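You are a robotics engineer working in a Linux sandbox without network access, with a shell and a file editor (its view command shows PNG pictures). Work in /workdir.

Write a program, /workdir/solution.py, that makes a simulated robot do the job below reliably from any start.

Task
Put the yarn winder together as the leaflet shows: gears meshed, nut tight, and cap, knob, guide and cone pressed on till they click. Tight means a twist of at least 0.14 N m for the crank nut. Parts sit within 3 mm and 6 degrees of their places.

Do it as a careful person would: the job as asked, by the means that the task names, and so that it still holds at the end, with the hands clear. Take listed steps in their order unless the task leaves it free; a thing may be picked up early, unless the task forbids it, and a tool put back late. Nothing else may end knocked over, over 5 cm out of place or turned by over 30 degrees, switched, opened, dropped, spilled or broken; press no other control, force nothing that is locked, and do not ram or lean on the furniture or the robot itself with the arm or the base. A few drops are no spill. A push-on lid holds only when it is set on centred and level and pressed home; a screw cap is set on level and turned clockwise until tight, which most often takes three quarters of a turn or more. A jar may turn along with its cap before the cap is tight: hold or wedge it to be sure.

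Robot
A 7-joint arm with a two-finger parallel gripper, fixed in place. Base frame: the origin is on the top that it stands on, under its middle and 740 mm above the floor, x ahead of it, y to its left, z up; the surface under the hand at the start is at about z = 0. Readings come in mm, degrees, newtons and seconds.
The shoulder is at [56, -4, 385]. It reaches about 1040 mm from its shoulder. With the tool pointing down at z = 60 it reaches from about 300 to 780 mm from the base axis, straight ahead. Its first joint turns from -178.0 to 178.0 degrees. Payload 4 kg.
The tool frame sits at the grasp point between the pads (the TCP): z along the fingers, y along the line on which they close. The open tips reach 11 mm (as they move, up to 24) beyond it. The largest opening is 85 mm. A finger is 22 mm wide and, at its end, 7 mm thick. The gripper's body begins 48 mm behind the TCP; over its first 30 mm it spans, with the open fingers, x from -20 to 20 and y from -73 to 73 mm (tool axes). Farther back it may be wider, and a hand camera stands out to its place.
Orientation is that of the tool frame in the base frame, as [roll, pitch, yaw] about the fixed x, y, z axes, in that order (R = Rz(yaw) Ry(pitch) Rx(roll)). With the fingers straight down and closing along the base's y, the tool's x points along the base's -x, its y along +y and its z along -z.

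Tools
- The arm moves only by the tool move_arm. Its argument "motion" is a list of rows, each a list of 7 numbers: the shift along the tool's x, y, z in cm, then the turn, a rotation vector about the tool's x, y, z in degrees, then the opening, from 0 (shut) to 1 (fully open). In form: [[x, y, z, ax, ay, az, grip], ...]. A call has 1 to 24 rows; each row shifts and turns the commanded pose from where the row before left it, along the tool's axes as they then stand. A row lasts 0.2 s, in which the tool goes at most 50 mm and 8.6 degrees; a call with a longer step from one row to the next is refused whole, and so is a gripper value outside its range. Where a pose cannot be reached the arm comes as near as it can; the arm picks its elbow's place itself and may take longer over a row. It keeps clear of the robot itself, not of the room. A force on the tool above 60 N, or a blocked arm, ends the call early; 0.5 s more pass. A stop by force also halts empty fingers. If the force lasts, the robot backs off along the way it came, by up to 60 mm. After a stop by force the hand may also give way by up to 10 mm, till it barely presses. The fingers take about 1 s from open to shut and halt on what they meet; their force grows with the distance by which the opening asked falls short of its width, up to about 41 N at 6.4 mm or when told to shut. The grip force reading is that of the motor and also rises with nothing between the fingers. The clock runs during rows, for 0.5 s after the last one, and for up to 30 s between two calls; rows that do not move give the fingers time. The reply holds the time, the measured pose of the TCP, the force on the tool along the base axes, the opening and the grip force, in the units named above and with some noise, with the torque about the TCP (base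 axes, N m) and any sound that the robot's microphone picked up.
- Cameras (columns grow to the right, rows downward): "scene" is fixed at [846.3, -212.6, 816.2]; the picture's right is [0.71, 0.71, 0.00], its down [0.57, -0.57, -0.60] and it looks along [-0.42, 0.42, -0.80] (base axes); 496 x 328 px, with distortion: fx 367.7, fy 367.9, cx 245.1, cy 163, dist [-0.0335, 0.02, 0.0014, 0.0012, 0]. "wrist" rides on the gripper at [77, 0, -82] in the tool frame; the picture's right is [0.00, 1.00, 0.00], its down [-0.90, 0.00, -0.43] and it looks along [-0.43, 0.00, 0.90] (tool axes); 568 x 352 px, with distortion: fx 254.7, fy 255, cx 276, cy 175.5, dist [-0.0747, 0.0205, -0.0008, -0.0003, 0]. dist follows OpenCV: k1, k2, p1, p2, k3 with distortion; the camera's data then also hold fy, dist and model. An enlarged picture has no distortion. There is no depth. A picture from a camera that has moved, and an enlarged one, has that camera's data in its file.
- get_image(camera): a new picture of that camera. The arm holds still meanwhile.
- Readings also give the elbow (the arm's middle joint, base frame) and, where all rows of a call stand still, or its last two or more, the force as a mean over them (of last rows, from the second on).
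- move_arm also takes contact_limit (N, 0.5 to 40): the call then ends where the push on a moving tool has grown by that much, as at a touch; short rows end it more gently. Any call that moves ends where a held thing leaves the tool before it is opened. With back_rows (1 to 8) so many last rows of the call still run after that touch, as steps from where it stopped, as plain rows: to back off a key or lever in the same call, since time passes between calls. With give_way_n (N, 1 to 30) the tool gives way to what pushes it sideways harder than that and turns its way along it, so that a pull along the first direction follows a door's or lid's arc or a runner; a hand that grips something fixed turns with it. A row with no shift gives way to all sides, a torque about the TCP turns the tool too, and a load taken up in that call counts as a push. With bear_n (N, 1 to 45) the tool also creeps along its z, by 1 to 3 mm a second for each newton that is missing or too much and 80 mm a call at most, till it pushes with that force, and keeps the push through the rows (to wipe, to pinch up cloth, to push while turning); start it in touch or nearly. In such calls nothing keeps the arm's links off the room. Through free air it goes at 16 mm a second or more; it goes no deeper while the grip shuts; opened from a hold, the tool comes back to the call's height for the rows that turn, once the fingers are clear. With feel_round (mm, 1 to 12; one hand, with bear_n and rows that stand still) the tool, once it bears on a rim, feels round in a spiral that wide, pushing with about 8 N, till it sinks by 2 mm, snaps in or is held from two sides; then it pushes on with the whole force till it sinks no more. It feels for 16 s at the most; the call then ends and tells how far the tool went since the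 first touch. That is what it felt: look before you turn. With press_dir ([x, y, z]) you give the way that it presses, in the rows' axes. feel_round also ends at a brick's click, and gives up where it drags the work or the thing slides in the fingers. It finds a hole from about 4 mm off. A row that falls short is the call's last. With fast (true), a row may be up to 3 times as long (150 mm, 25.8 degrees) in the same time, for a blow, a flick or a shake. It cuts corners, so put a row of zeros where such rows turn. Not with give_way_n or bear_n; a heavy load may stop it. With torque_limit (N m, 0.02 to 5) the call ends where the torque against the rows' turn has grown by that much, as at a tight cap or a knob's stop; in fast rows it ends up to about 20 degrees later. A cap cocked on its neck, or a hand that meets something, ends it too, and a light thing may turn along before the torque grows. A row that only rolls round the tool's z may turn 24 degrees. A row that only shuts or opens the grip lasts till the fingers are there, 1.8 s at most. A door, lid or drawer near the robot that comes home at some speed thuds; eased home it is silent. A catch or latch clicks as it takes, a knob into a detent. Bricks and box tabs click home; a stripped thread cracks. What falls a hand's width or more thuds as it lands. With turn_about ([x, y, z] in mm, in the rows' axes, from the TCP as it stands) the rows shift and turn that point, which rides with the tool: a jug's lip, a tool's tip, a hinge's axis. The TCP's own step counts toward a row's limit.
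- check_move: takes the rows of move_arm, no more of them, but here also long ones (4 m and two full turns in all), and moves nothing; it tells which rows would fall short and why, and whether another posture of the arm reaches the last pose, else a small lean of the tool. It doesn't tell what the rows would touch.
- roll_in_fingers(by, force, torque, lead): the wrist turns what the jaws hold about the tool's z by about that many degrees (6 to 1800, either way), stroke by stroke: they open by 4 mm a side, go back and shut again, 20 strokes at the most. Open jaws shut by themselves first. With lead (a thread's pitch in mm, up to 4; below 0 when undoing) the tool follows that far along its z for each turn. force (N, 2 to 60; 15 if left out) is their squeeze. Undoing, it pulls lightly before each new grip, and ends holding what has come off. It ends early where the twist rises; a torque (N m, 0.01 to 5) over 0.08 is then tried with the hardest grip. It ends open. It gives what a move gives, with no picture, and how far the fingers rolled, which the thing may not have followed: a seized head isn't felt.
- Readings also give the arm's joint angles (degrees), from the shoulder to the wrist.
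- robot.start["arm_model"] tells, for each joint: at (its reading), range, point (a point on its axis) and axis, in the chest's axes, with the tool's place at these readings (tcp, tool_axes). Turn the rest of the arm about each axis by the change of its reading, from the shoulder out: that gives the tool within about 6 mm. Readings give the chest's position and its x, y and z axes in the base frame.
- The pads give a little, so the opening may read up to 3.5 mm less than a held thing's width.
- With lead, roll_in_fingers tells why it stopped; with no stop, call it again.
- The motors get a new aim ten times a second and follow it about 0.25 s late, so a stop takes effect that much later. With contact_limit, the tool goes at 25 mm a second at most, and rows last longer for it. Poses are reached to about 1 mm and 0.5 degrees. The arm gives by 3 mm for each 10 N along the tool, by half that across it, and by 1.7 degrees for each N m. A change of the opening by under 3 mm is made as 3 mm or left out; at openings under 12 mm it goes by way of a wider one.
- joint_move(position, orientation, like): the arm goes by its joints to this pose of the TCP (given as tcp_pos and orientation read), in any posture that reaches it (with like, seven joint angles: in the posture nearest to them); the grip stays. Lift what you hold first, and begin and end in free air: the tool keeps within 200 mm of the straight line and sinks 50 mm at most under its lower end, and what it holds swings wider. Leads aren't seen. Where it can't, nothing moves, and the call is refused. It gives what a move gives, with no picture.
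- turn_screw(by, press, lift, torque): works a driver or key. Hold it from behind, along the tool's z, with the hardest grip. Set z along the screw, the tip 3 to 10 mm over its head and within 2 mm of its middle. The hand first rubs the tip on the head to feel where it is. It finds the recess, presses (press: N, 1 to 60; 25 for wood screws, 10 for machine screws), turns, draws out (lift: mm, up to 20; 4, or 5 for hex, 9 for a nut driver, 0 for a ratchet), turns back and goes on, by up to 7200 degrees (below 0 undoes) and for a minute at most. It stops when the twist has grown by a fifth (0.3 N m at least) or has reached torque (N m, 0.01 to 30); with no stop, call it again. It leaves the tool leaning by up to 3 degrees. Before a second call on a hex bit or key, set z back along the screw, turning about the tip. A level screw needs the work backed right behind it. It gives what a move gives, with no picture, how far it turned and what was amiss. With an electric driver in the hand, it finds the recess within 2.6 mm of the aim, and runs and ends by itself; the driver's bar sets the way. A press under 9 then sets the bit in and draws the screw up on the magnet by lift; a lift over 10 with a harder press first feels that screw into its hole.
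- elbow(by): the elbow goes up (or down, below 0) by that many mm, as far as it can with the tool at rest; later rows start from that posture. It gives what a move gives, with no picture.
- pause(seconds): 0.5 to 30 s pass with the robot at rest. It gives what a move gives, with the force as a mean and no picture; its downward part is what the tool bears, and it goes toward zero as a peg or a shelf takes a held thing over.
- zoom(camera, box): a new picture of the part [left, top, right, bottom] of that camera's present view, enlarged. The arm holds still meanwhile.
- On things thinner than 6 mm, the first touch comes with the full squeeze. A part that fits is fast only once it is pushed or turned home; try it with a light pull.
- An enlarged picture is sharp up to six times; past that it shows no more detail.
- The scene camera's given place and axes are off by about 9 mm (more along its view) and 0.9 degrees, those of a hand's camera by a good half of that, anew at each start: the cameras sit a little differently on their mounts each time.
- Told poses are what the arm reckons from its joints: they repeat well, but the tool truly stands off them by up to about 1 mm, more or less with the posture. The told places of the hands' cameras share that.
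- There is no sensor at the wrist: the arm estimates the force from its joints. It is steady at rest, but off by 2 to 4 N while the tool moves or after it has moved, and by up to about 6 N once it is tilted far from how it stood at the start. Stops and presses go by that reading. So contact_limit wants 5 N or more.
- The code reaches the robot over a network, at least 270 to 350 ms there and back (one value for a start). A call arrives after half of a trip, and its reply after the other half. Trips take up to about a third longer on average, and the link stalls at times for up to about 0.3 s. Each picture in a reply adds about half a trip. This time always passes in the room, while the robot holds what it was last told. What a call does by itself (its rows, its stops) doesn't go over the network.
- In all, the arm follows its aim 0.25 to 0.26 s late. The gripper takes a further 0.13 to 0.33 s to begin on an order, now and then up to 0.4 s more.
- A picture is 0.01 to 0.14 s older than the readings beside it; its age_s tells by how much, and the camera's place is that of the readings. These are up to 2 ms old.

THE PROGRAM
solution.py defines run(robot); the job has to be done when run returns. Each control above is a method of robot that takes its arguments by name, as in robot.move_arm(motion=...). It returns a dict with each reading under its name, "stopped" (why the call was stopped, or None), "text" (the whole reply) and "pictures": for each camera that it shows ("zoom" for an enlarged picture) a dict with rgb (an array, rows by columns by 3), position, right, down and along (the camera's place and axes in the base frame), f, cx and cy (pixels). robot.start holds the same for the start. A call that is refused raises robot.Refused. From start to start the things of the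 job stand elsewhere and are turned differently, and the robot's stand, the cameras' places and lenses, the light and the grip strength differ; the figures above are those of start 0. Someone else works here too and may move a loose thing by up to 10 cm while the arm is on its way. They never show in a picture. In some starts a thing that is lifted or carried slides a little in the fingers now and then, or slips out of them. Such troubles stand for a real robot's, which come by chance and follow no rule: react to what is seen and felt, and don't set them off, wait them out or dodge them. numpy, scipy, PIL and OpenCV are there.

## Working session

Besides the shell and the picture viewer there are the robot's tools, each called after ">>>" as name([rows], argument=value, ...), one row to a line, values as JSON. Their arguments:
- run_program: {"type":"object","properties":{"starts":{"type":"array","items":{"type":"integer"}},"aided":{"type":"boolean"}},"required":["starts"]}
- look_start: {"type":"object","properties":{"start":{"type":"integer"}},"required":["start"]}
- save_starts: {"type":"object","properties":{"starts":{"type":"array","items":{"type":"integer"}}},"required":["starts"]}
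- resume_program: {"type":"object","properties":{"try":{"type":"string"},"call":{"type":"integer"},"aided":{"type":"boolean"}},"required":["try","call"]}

Start 0 reads:
time_s: 0.0
tcp_pos: [501.0, -11.0, 333.9]
orientation: [-180.0, 0.0, -180.0]
force: [0.0, 0.0, 0.0]
torque: [0.0, 0.0, 0.0]
finger_gap: 85.3
grip_force: 0.1
joint angles: [-43.5, 42.6, -75.6, 91.5, 41.9, 79.2, 143.1]
elbow: [255.9, -200.0, 699.0]
chest position: [0.1, 0.1, 384.9]
chest axes: [[1.0, -0.0004, 0.0], [0.0004, 1.0, 0.0], [0.0, 0.0, 1.0]]
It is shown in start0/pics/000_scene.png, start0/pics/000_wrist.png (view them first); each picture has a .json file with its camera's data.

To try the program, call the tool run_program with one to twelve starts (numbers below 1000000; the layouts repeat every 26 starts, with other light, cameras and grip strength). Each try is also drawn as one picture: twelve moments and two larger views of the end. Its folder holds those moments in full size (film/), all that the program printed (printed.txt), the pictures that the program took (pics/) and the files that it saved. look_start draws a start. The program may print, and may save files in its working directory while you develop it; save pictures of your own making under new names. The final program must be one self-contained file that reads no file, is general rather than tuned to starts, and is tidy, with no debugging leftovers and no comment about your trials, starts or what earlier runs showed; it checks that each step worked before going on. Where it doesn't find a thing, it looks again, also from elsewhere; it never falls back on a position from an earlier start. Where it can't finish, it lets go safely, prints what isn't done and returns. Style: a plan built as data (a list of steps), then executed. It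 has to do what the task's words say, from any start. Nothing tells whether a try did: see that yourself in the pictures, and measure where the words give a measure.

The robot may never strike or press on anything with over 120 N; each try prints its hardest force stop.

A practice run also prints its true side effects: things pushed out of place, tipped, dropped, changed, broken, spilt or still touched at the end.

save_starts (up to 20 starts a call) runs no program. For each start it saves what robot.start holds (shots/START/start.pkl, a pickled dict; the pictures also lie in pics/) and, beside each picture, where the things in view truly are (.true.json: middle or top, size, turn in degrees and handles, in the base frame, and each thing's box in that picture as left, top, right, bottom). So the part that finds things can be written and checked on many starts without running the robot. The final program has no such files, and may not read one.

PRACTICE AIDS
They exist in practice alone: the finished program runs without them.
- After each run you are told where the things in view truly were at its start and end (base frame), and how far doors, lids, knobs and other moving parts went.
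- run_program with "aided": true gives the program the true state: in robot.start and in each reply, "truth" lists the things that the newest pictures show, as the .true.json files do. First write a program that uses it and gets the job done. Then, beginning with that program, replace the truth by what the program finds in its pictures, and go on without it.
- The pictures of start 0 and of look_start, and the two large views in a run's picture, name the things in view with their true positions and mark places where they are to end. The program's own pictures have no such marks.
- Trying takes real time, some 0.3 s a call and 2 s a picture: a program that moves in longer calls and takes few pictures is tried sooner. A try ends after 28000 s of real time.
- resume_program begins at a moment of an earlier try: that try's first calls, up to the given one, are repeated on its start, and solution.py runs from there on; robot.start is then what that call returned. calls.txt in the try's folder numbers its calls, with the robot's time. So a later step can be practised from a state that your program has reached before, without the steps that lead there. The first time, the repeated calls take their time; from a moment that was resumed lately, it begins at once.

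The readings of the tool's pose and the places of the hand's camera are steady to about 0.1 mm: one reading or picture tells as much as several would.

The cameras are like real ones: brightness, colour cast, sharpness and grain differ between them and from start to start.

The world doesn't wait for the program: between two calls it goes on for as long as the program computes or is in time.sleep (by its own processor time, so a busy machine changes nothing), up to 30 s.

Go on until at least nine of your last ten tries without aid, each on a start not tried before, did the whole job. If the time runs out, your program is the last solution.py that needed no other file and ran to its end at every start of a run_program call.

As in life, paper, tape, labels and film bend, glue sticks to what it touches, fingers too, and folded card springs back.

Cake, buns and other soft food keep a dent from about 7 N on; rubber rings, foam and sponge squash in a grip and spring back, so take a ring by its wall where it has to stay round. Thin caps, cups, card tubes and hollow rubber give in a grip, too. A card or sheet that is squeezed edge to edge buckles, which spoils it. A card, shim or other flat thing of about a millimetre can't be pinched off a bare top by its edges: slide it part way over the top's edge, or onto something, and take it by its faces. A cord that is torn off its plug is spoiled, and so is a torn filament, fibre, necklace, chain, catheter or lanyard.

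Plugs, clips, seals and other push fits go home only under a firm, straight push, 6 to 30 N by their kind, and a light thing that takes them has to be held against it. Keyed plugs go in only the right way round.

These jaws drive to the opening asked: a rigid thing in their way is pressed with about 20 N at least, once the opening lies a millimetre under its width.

```bash
cd /workdir; ls -laR . | head -50; cat start0/pics/*.json; nproc; free -g; python3 -c "import numpy, scipy, cv2, PIL; print(numpy.__version__, scipy.__version__, cv2.__version__, PIL.__version__)"; python3 --version
```

```text
.:
total 16
drwxr-xr-x  4 agent agent 4096 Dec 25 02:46 .
drwxr-xr-x 22 root  root  4096 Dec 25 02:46 ..
drwxr-xr-x  2 agent agent 4096 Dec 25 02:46 pics
drwxr-xr-x  3 agent agent 4096 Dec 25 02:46 start0

./pics:
total 8
drwxr-xr-x 2 agent agent 4096 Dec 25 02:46 .
drwxr-xr-x 4 agent agent 4096 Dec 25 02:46 ..

./start0:
total 12
drwxr-xr-x 3 agent agent 4096 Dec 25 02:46 .
drwxr-xr-x 4 agent agent 4096 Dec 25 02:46 ..
drwxr-xr-x 2 agent agent 4096 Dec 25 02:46 pics

./start0/pics:
total 488
drwxr-xr-x 2 agent agent   4096 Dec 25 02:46 .
drwxr-xr-x 3 agent agent   4096 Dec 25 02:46 ..
-rw-r--r-- 1 agent agent    270 Jan  1  1970 000_scene.json
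-rw-r--r-- 1 agent agent 254611 Jan  1  1970 000_scene.png
-rw-r--r-- 1 agent agent    271 Jan  1  1970 000_wrist.json
-rw-r--r-- 1 agent agent 225149 Jan  1  1970 000_wrist.png
{"position": [846.3, -212.6, 816.2], "right": [0.7063, 0.7079, 0.0], "down": [0.5689, -0.5676, -0.5952], "along": [-0.4214, 0.4204, -0.8036], "f": 367.7, "cx": 245.1, "cy": 163.0, "fy": 367.9, "dist": [-0.0335, 0.02, 0.0014, 0.0012, 0], "model": "radial", "age_s": 0.05}{"position": [424.3, -11.0, 416.3], "right": [-0.0002, 1.0, -0.0006], "down": [0.903, 0.0005, 0.4296], "along": [0.4296, -0.0004, -0.903], "f": 254.7, "cx": 276.0, "cy": 175.5, "fy": 255.0, "dist": [-0.0747, 0.0205, -0.0008, -0.0003, 0], "model": "radial", "age_s": 0.04}2
               total        used        free      shared  buff/cache   available
Mem:               3           0           3           0           0           3
Swap:              0           0           0
2.3.5 1.16.1 4.12.0 12.3.0
Python 3.13.15
```

View /workdir/start0/pics/000_scene.png

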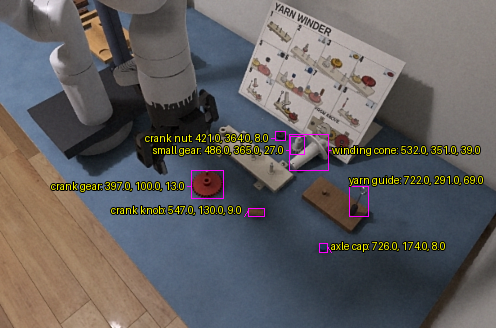

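View /workdir/start0/pics/000_wrist.png

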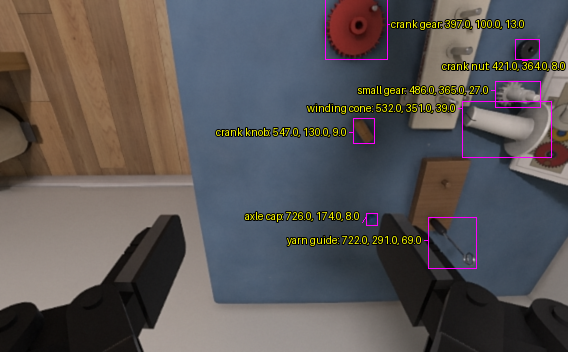

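>>> save_starts(starts=[0,1,2,3,4,5,6,7,8,9,10,11,12,13,14,15,16,17,18,19])

```text
shots/0: start.pkl, pics/000_scene.true.json, pics/000_wrist.true.json
shots/1: start.pkl, pics/000_scene.true.json, pics/000_wrist.true.json
shots/2: start.pkl, pics/000_scene.true.json, pics/000_wrist.true.json
shots/3: start.pkl, pics/000_scene.true.json, pics/000_wrist.true.json
shots/4: start.pkl, pics/000_scene.true.json, pics/000_wrist.true.json
shots/5: start.pkl, pics/000_scene.true.json, pics/000_wrist.true.json
shots/6: start.pkl, pics/000_scene.true.json, pics/000_wrist.true.json
shots/7: start.pkl, pics/000_scene.true.json, pics/000_wrist.true.json
shots/8: start.pkl, pics/000_scene.true.json, pics/000_wrist.true.json
shots/9: start.pkl, pics/000_scene.true.json, pics/000_wrist.true.json
shots/10: start.pkl, pics/000_scene.true.json, pics/000_wrist.true.json
shots/11: start.pkl, pics/000_scene.true.json, pics/000_wrist.true.json
shots/12: start.pkl, pics/000_scene.true.json, pics/000_wrist.true.json
shots/13: start.pkl, pics/000_scene.true.json, pics/000_wrist.true.json
shots/14: start.pkl, pics/000_scene.true.json, pics/000_wrist.true.json
shots/15: start.pkl, pics/000_scene.true.json, pics/000_wrist.true.json
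shots/16: start.pkl, pics/000_scene.true.json, pics/000_wrist.true.json
shots/17: start.pkl, pics/000_scene.true.json, pics/000_wrist.true.json
shots/18: start.pkl, pics/000_scene.true.json, pics/000_wrist.true.json
shots/19: start.pkl, pics/000_scene.true.json, pics/000_wrist.true.json
```

>>> look_start(start=1)

```text
time_s: 0.0
tcp_pos: [535.0, 136.2, 335.6]
orientation: [180.0, 0.0, 179.9]
force: [0.0, 0.0, 0.0]
torque: [0.0, 0.0, 0.0]
finger_gap: 85.2
grip_force: 0.1
joint angles: [-11.6, 36.6, -48.4, 81.0, 27.5, 74.6, 141.5]
elbow: [300.0, -56.9, 726.0]
chest position: [-0.1, 0.1, 384.7]
chest axes: [[1.0, -0.0004, 0.0], [0.0004, 1.0, 0.0], [0.0, 0.0, 1.0]]
pictures: runs/002_start1/pics/000_scene.png, runs/002_start1/pics/000_wrist.png
```

```bash
cd /workdir; ls -R shots/0 runs; cat shots/0/pics/000_scene.true.json; echo; cat shots/0/pics/000_wrist.true.json; python3 -c "
import pickle
s=pickle.load(open('shots/0/start.pkl','rb'))
for k,v in s.items():
    if k=='pictures':
        for c,p in v.items():
            print(c,{kk:(vv if kk!='rgb' else vv.shape) for kk,vv in p.items()})
    else: print(k,v)
"
```

```text
runs:
002_start1

runs/002_start1:
pics

runs/002_start1/pics:
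000_scene.json
000_scene.png
000_wrist.json
000_wrist.png

shots/0:
pics
start.pkl

shots/0/pics:
000_scene.json
000_scene.png
000_scene.true.json
000_wrist.json
000_wrist.png
000_wrist.true.json
{"time_s": 0.0, "things": [{"name": "small gear", "centre": [486.0, 365.0, 27.0], "size": [39.0, 38.0, 54.0], "yaw": -62.0, "tilt": 0, "foot_top_z": [0.0, 54.0], "box": [290, 136, 304, 154]}, {"name": "crank gear", "centre": [397.0, 100.0, 13.0], "size": [84.0, 84.0, 26.0], "yaw": 139.0, "tilt": 0, "foot_top_z": [0.0, 26.0], "box": [191, 170, 223, 198]}, {"name": "crank nut", "centre": [421.0, 364.0, 8.0], "size": [26.0, 26.0, 15.0], "yaw": 151.0, "tilt": 0, "foot_top_z": [0.0, 15.0], "box": [275, 131, 285, 140]}, {"name": "axle cap", "centre": [726.0, 174.0, 8.0], "size": [18.0, 18.0, 15.0], "yaw": 143.0, "tilt": 0, "foot_top_z": [0.0, 15.0], "box": [319, 243, 327, 252]}, {"name": "crank knob", "centre": [547.0, 130.0, 9.0], "size": [17.0, 17.0, 40.0], "yaw": -142.0, "tilt": 90, "foot_top_z": [0.0, 17.0], "box": [248, 208, 264, 216]}, {"name": "yarn guide", "centre": [722.0, 291.0, 69.0], "size": [22.0, 17.0, 131.0], "yaw": 2.0, "tilt": 0, "foot_top_z": [4.0, 135.0], "box": [349, 186, 368, 216]}, {"name": "winding cone", "centre": [532.0, 351.0, 39.0], "size": [87.0, 86.0, 113.0], "yaw": 17.0, "tilt": 85, "foot_top_z": [-16.0, 94.0], "box": [289, 134, 328, 170]}]}
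{"time_s": 0.0, "things": [{"name": "small gear", "centre": [486.0, 365.0, 27.0], "size": [39.0, 38.0, 54.0], "yaw": -62.0, "tilt": 0, "foot_top_z": [0.0, 54.0], "box": [495, 81, 540, 107]}, {"name": "crank gear", "centre": [397.0, 100.0, 13.0], "size": [84.0, 84.0, 26.0], "yaw": 139.0, "tilt": 0, "foot_top_z": [0.0, 26.0], "box": [325, -9, 387, 59]}, {"name": "crank nut", "centre": [421.0, 364.0, 8.0], "size": [26.0, 26.0, 15.0], "yaw": 151.0, "tilt": 0, "foot_top_z": [0.0, 15.0], "box": [515, 39, 539, 59]}, {"name": "axle cap", "centre": [726.0, 174.0, 8.0], "size": [18.0, 18.0, 15.0], "yaw": 143.0, "tilt": 0, "foot_top_z": [0.0, 15.0], "box": [366, 213, 377, 225]}, {"name": "crank knob", "centre": [547.0, 130.0, 9.0], "size": [17.0, 17.0, 40.0], "yaw": -142.0, "tilt": 90, "foot_top_z": [0.0, 17.0], "box": [353, 118, 374, 143]}, {"name": "yarn guide", "centre": [722.0, 291.0, 69.0], "size": [22.0, 17.0, 131.0], "yaw": 2.0, "tilt": 0, "foot_top_z": [4.0, 135.0], "box": [428, 217, 476, 268]}, {"name": "winding cone", "centre": [532.0, 351.0, 39.0], "size": [87.0, 86.0, 113.0], "yaw": 17.0, "tilt": 85, "foot_top_z": [-16.0, 94.0], "box": [462, 101, 551, 157]}]}stopped None
text time_s: 0.0
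tcp_pos: [501.0, -11.0, 333.9]
orientation: [-180.0, 0.0, -180.0]
force: [0.0, 0.0, 0.0]
torque: [0.0, 0.0, 0.0]
finger_gap: 85.3
grip_force: 0.1
joint angles: [-43.5, 42.6, -75.6, 91.5, 41.9, 79.2, 143.1]
elbow: [255.9, -200.0, 699.0]
chest position: [0.1, 0.1, 384.9]
chest axes: [[1.0, -0.0004, 0.0], [0.0004, 1.0, 0.0], [0.0, 0.0, 1.0]]
time_s 0.0
tcp_pos [501.0, -11.0, 333.9]
orientation [-180.0, 0.0, -180.0]
force [0.0, 0.0, 0.0]
torque [0.0, 0.0, 0.0]
finger_gap 85.3
grip_force 0.1
joint angles [-43.5, 42.6, -75.6, 91.5, 41.9, 79.2, 143.1]
elbow [255.9, -200.0, 699.0]
chest position [0.1, 0.1, 384.9]
chest axes [[1.0, -0.0004, 0.0], [0.0004, 1.0, 0.0], [0.0, 0.0, 1.0]]
scene {'position': array([ 846.3, -212.6,  816.2]), 'right': array([0.7063, 0.7079, 0.    ]), 'down': array([ 0.5689, -0.5676, -0.5952]), 'along': array([-0.4214,  0.4204, -0.8036]), 'f': 367.7, 'cx': 245.1, 'cy': 163.0, 'fy': 367.9, 'dist': array([-0.0335,  0.02  ,  0.0014,  0.0012,  0.    ]), 'model': 'radial', 'age_s': 0.05, 'rgb': (328, 496, 3)}
wrist {'position': array([424.3, -11. , 416.3]), 'right': array([-2.e-04,  1.e+00, -6.e-04]), 'down': array([9.030e-01, 5.000e-04, 4.296e-01]), 'along': array([ 4.296e-01, -4.000e-04, -9.030e-01]), 'f': 254.7, 'cx': 276.0, 'cy': 175.5, 'fy': 255.0, 'dist': array([-0.0747,  0.0205, -0.0008, -0.0003,  0.    ]), 'model': 'radial', 'age_s': 0.04, 'rgb': (352, 568, 3)}
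arm_model {'at': [-43.49, 42.62, -75.6, 91.54, 41.93, 79.17, 143.12], 'range': [[-175.0, 175.0], [-126.0, 126.0], [-175.0, 175.0], [2.0, 145.0], [-175.0, 175.0], [-117.0, 117.0], [-175.0, 175.0]], 'point': [[60.0, 0.0, -128.3], [56.3, -3.9, 0.0], [155.3, -106.6, 154.8], [256.4, -200.3, 313.8], [418.0, -73.3, 278.8], [501.2, -10.8, 258.9], [501.1, -10.7, 91.4]], 'axis': [[0.0, 0.0, 1.0], [0.6882, 0.7255, 0.0], [-0.4913, 0.4661, -0.7358], [-0.3458, 0.671, 0.6559], [-0.7859, -0.589, 0.1881], [-0.5998, 0.8001, -0.0005], [-0.0001, 0.0006, 1.0]], 'slides': [False, False, False, False, False, False, False], 'tcp': [501.1, -10.8, -50.6], 'tool_axes': [[-1.0, 0.0003, -0.0001], [0.0003, 1.0, -0.0006], [0.0001, -0.0006, -1.0]]}
```

View /workdir/runs/002_start1/pics/000_scene.png

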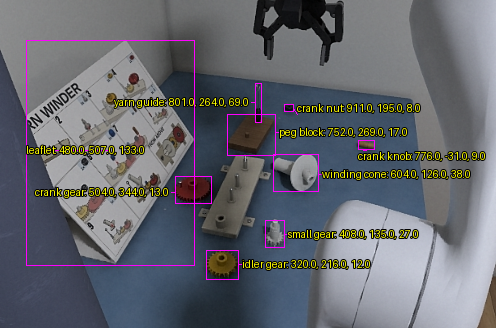

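View /workdir/runs/002_start1/pics/000_wrist.png

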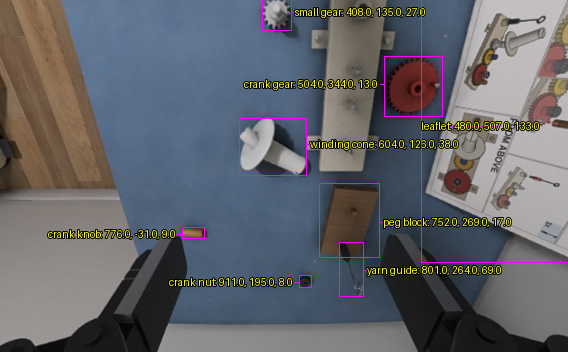

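>>> save_starts(starts=[20,21,22,23,24,25,26,27,28,29,30,31,32,33,34,35,36,37,38,39])

```text
shots/20: start.pkl, pics/000_scene.true.json, pics/000_wrist.true.json
shots/21: start.pkl, pics/000_scene.true.json, pics/000_wrist.true.json
shots/22: start.pkl, pics/000_scene.true.json, pics/000_wrist.true.json
shots/23: start.pkl, pics/000_scene.true.json, pics/000_wrist.true.json
shots/24: start.pkl, pics/000_scene.true.json, pics/000_wrist.true.json
shots/25: start.pkl, pics/000_scene.true.json, pics/000_wrist.true.json
shots/26: start.pkl, pics/000_scene.true.json, pics/000_wrist.true.json
shots/27: start.pkl, pics/000_scene.true.json, pics/000_wrist.true.json
shots/28: start.pkl, pics/000_scene.true.json, pics/000_wrist.true.json
shots/29: start.pkl, pics/000_scene.true.json, pics/000_wrist.true.json
shots/30: start.pkl, pics/000_scene.true.json, pics/000_wrist.true.json
shots/31: start.pkl, pics/000_scene.true.json, pics/000_wrist.true.json
shots/32: start.pkl, pics/000_scene.true.json, pics/000_wrist.true.json
shots/33: start.pkl, pics/000_scene.true.json, pics/000_wrist.true.json
shots/34: start.pkl, pics/000_scene.true.json, pics/000_wrist.true.json
shots/35: start.pkl, pics/000_scene.true.json, pics/000_wrist.true.json
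shots/36: start.pkl, pics/000_scene.true.json, pics/000_wrist.true.json
shots/37: start.pkl, pics/000_scene.true.json, pics/000_wrist.true.json
shots/38: start.pkl, pics/000_scene.true.json, pics/000_wrist.true.json
shots/39: start.pkl, pics/000_scene.true.json, pics/000_wrist.true.json
```

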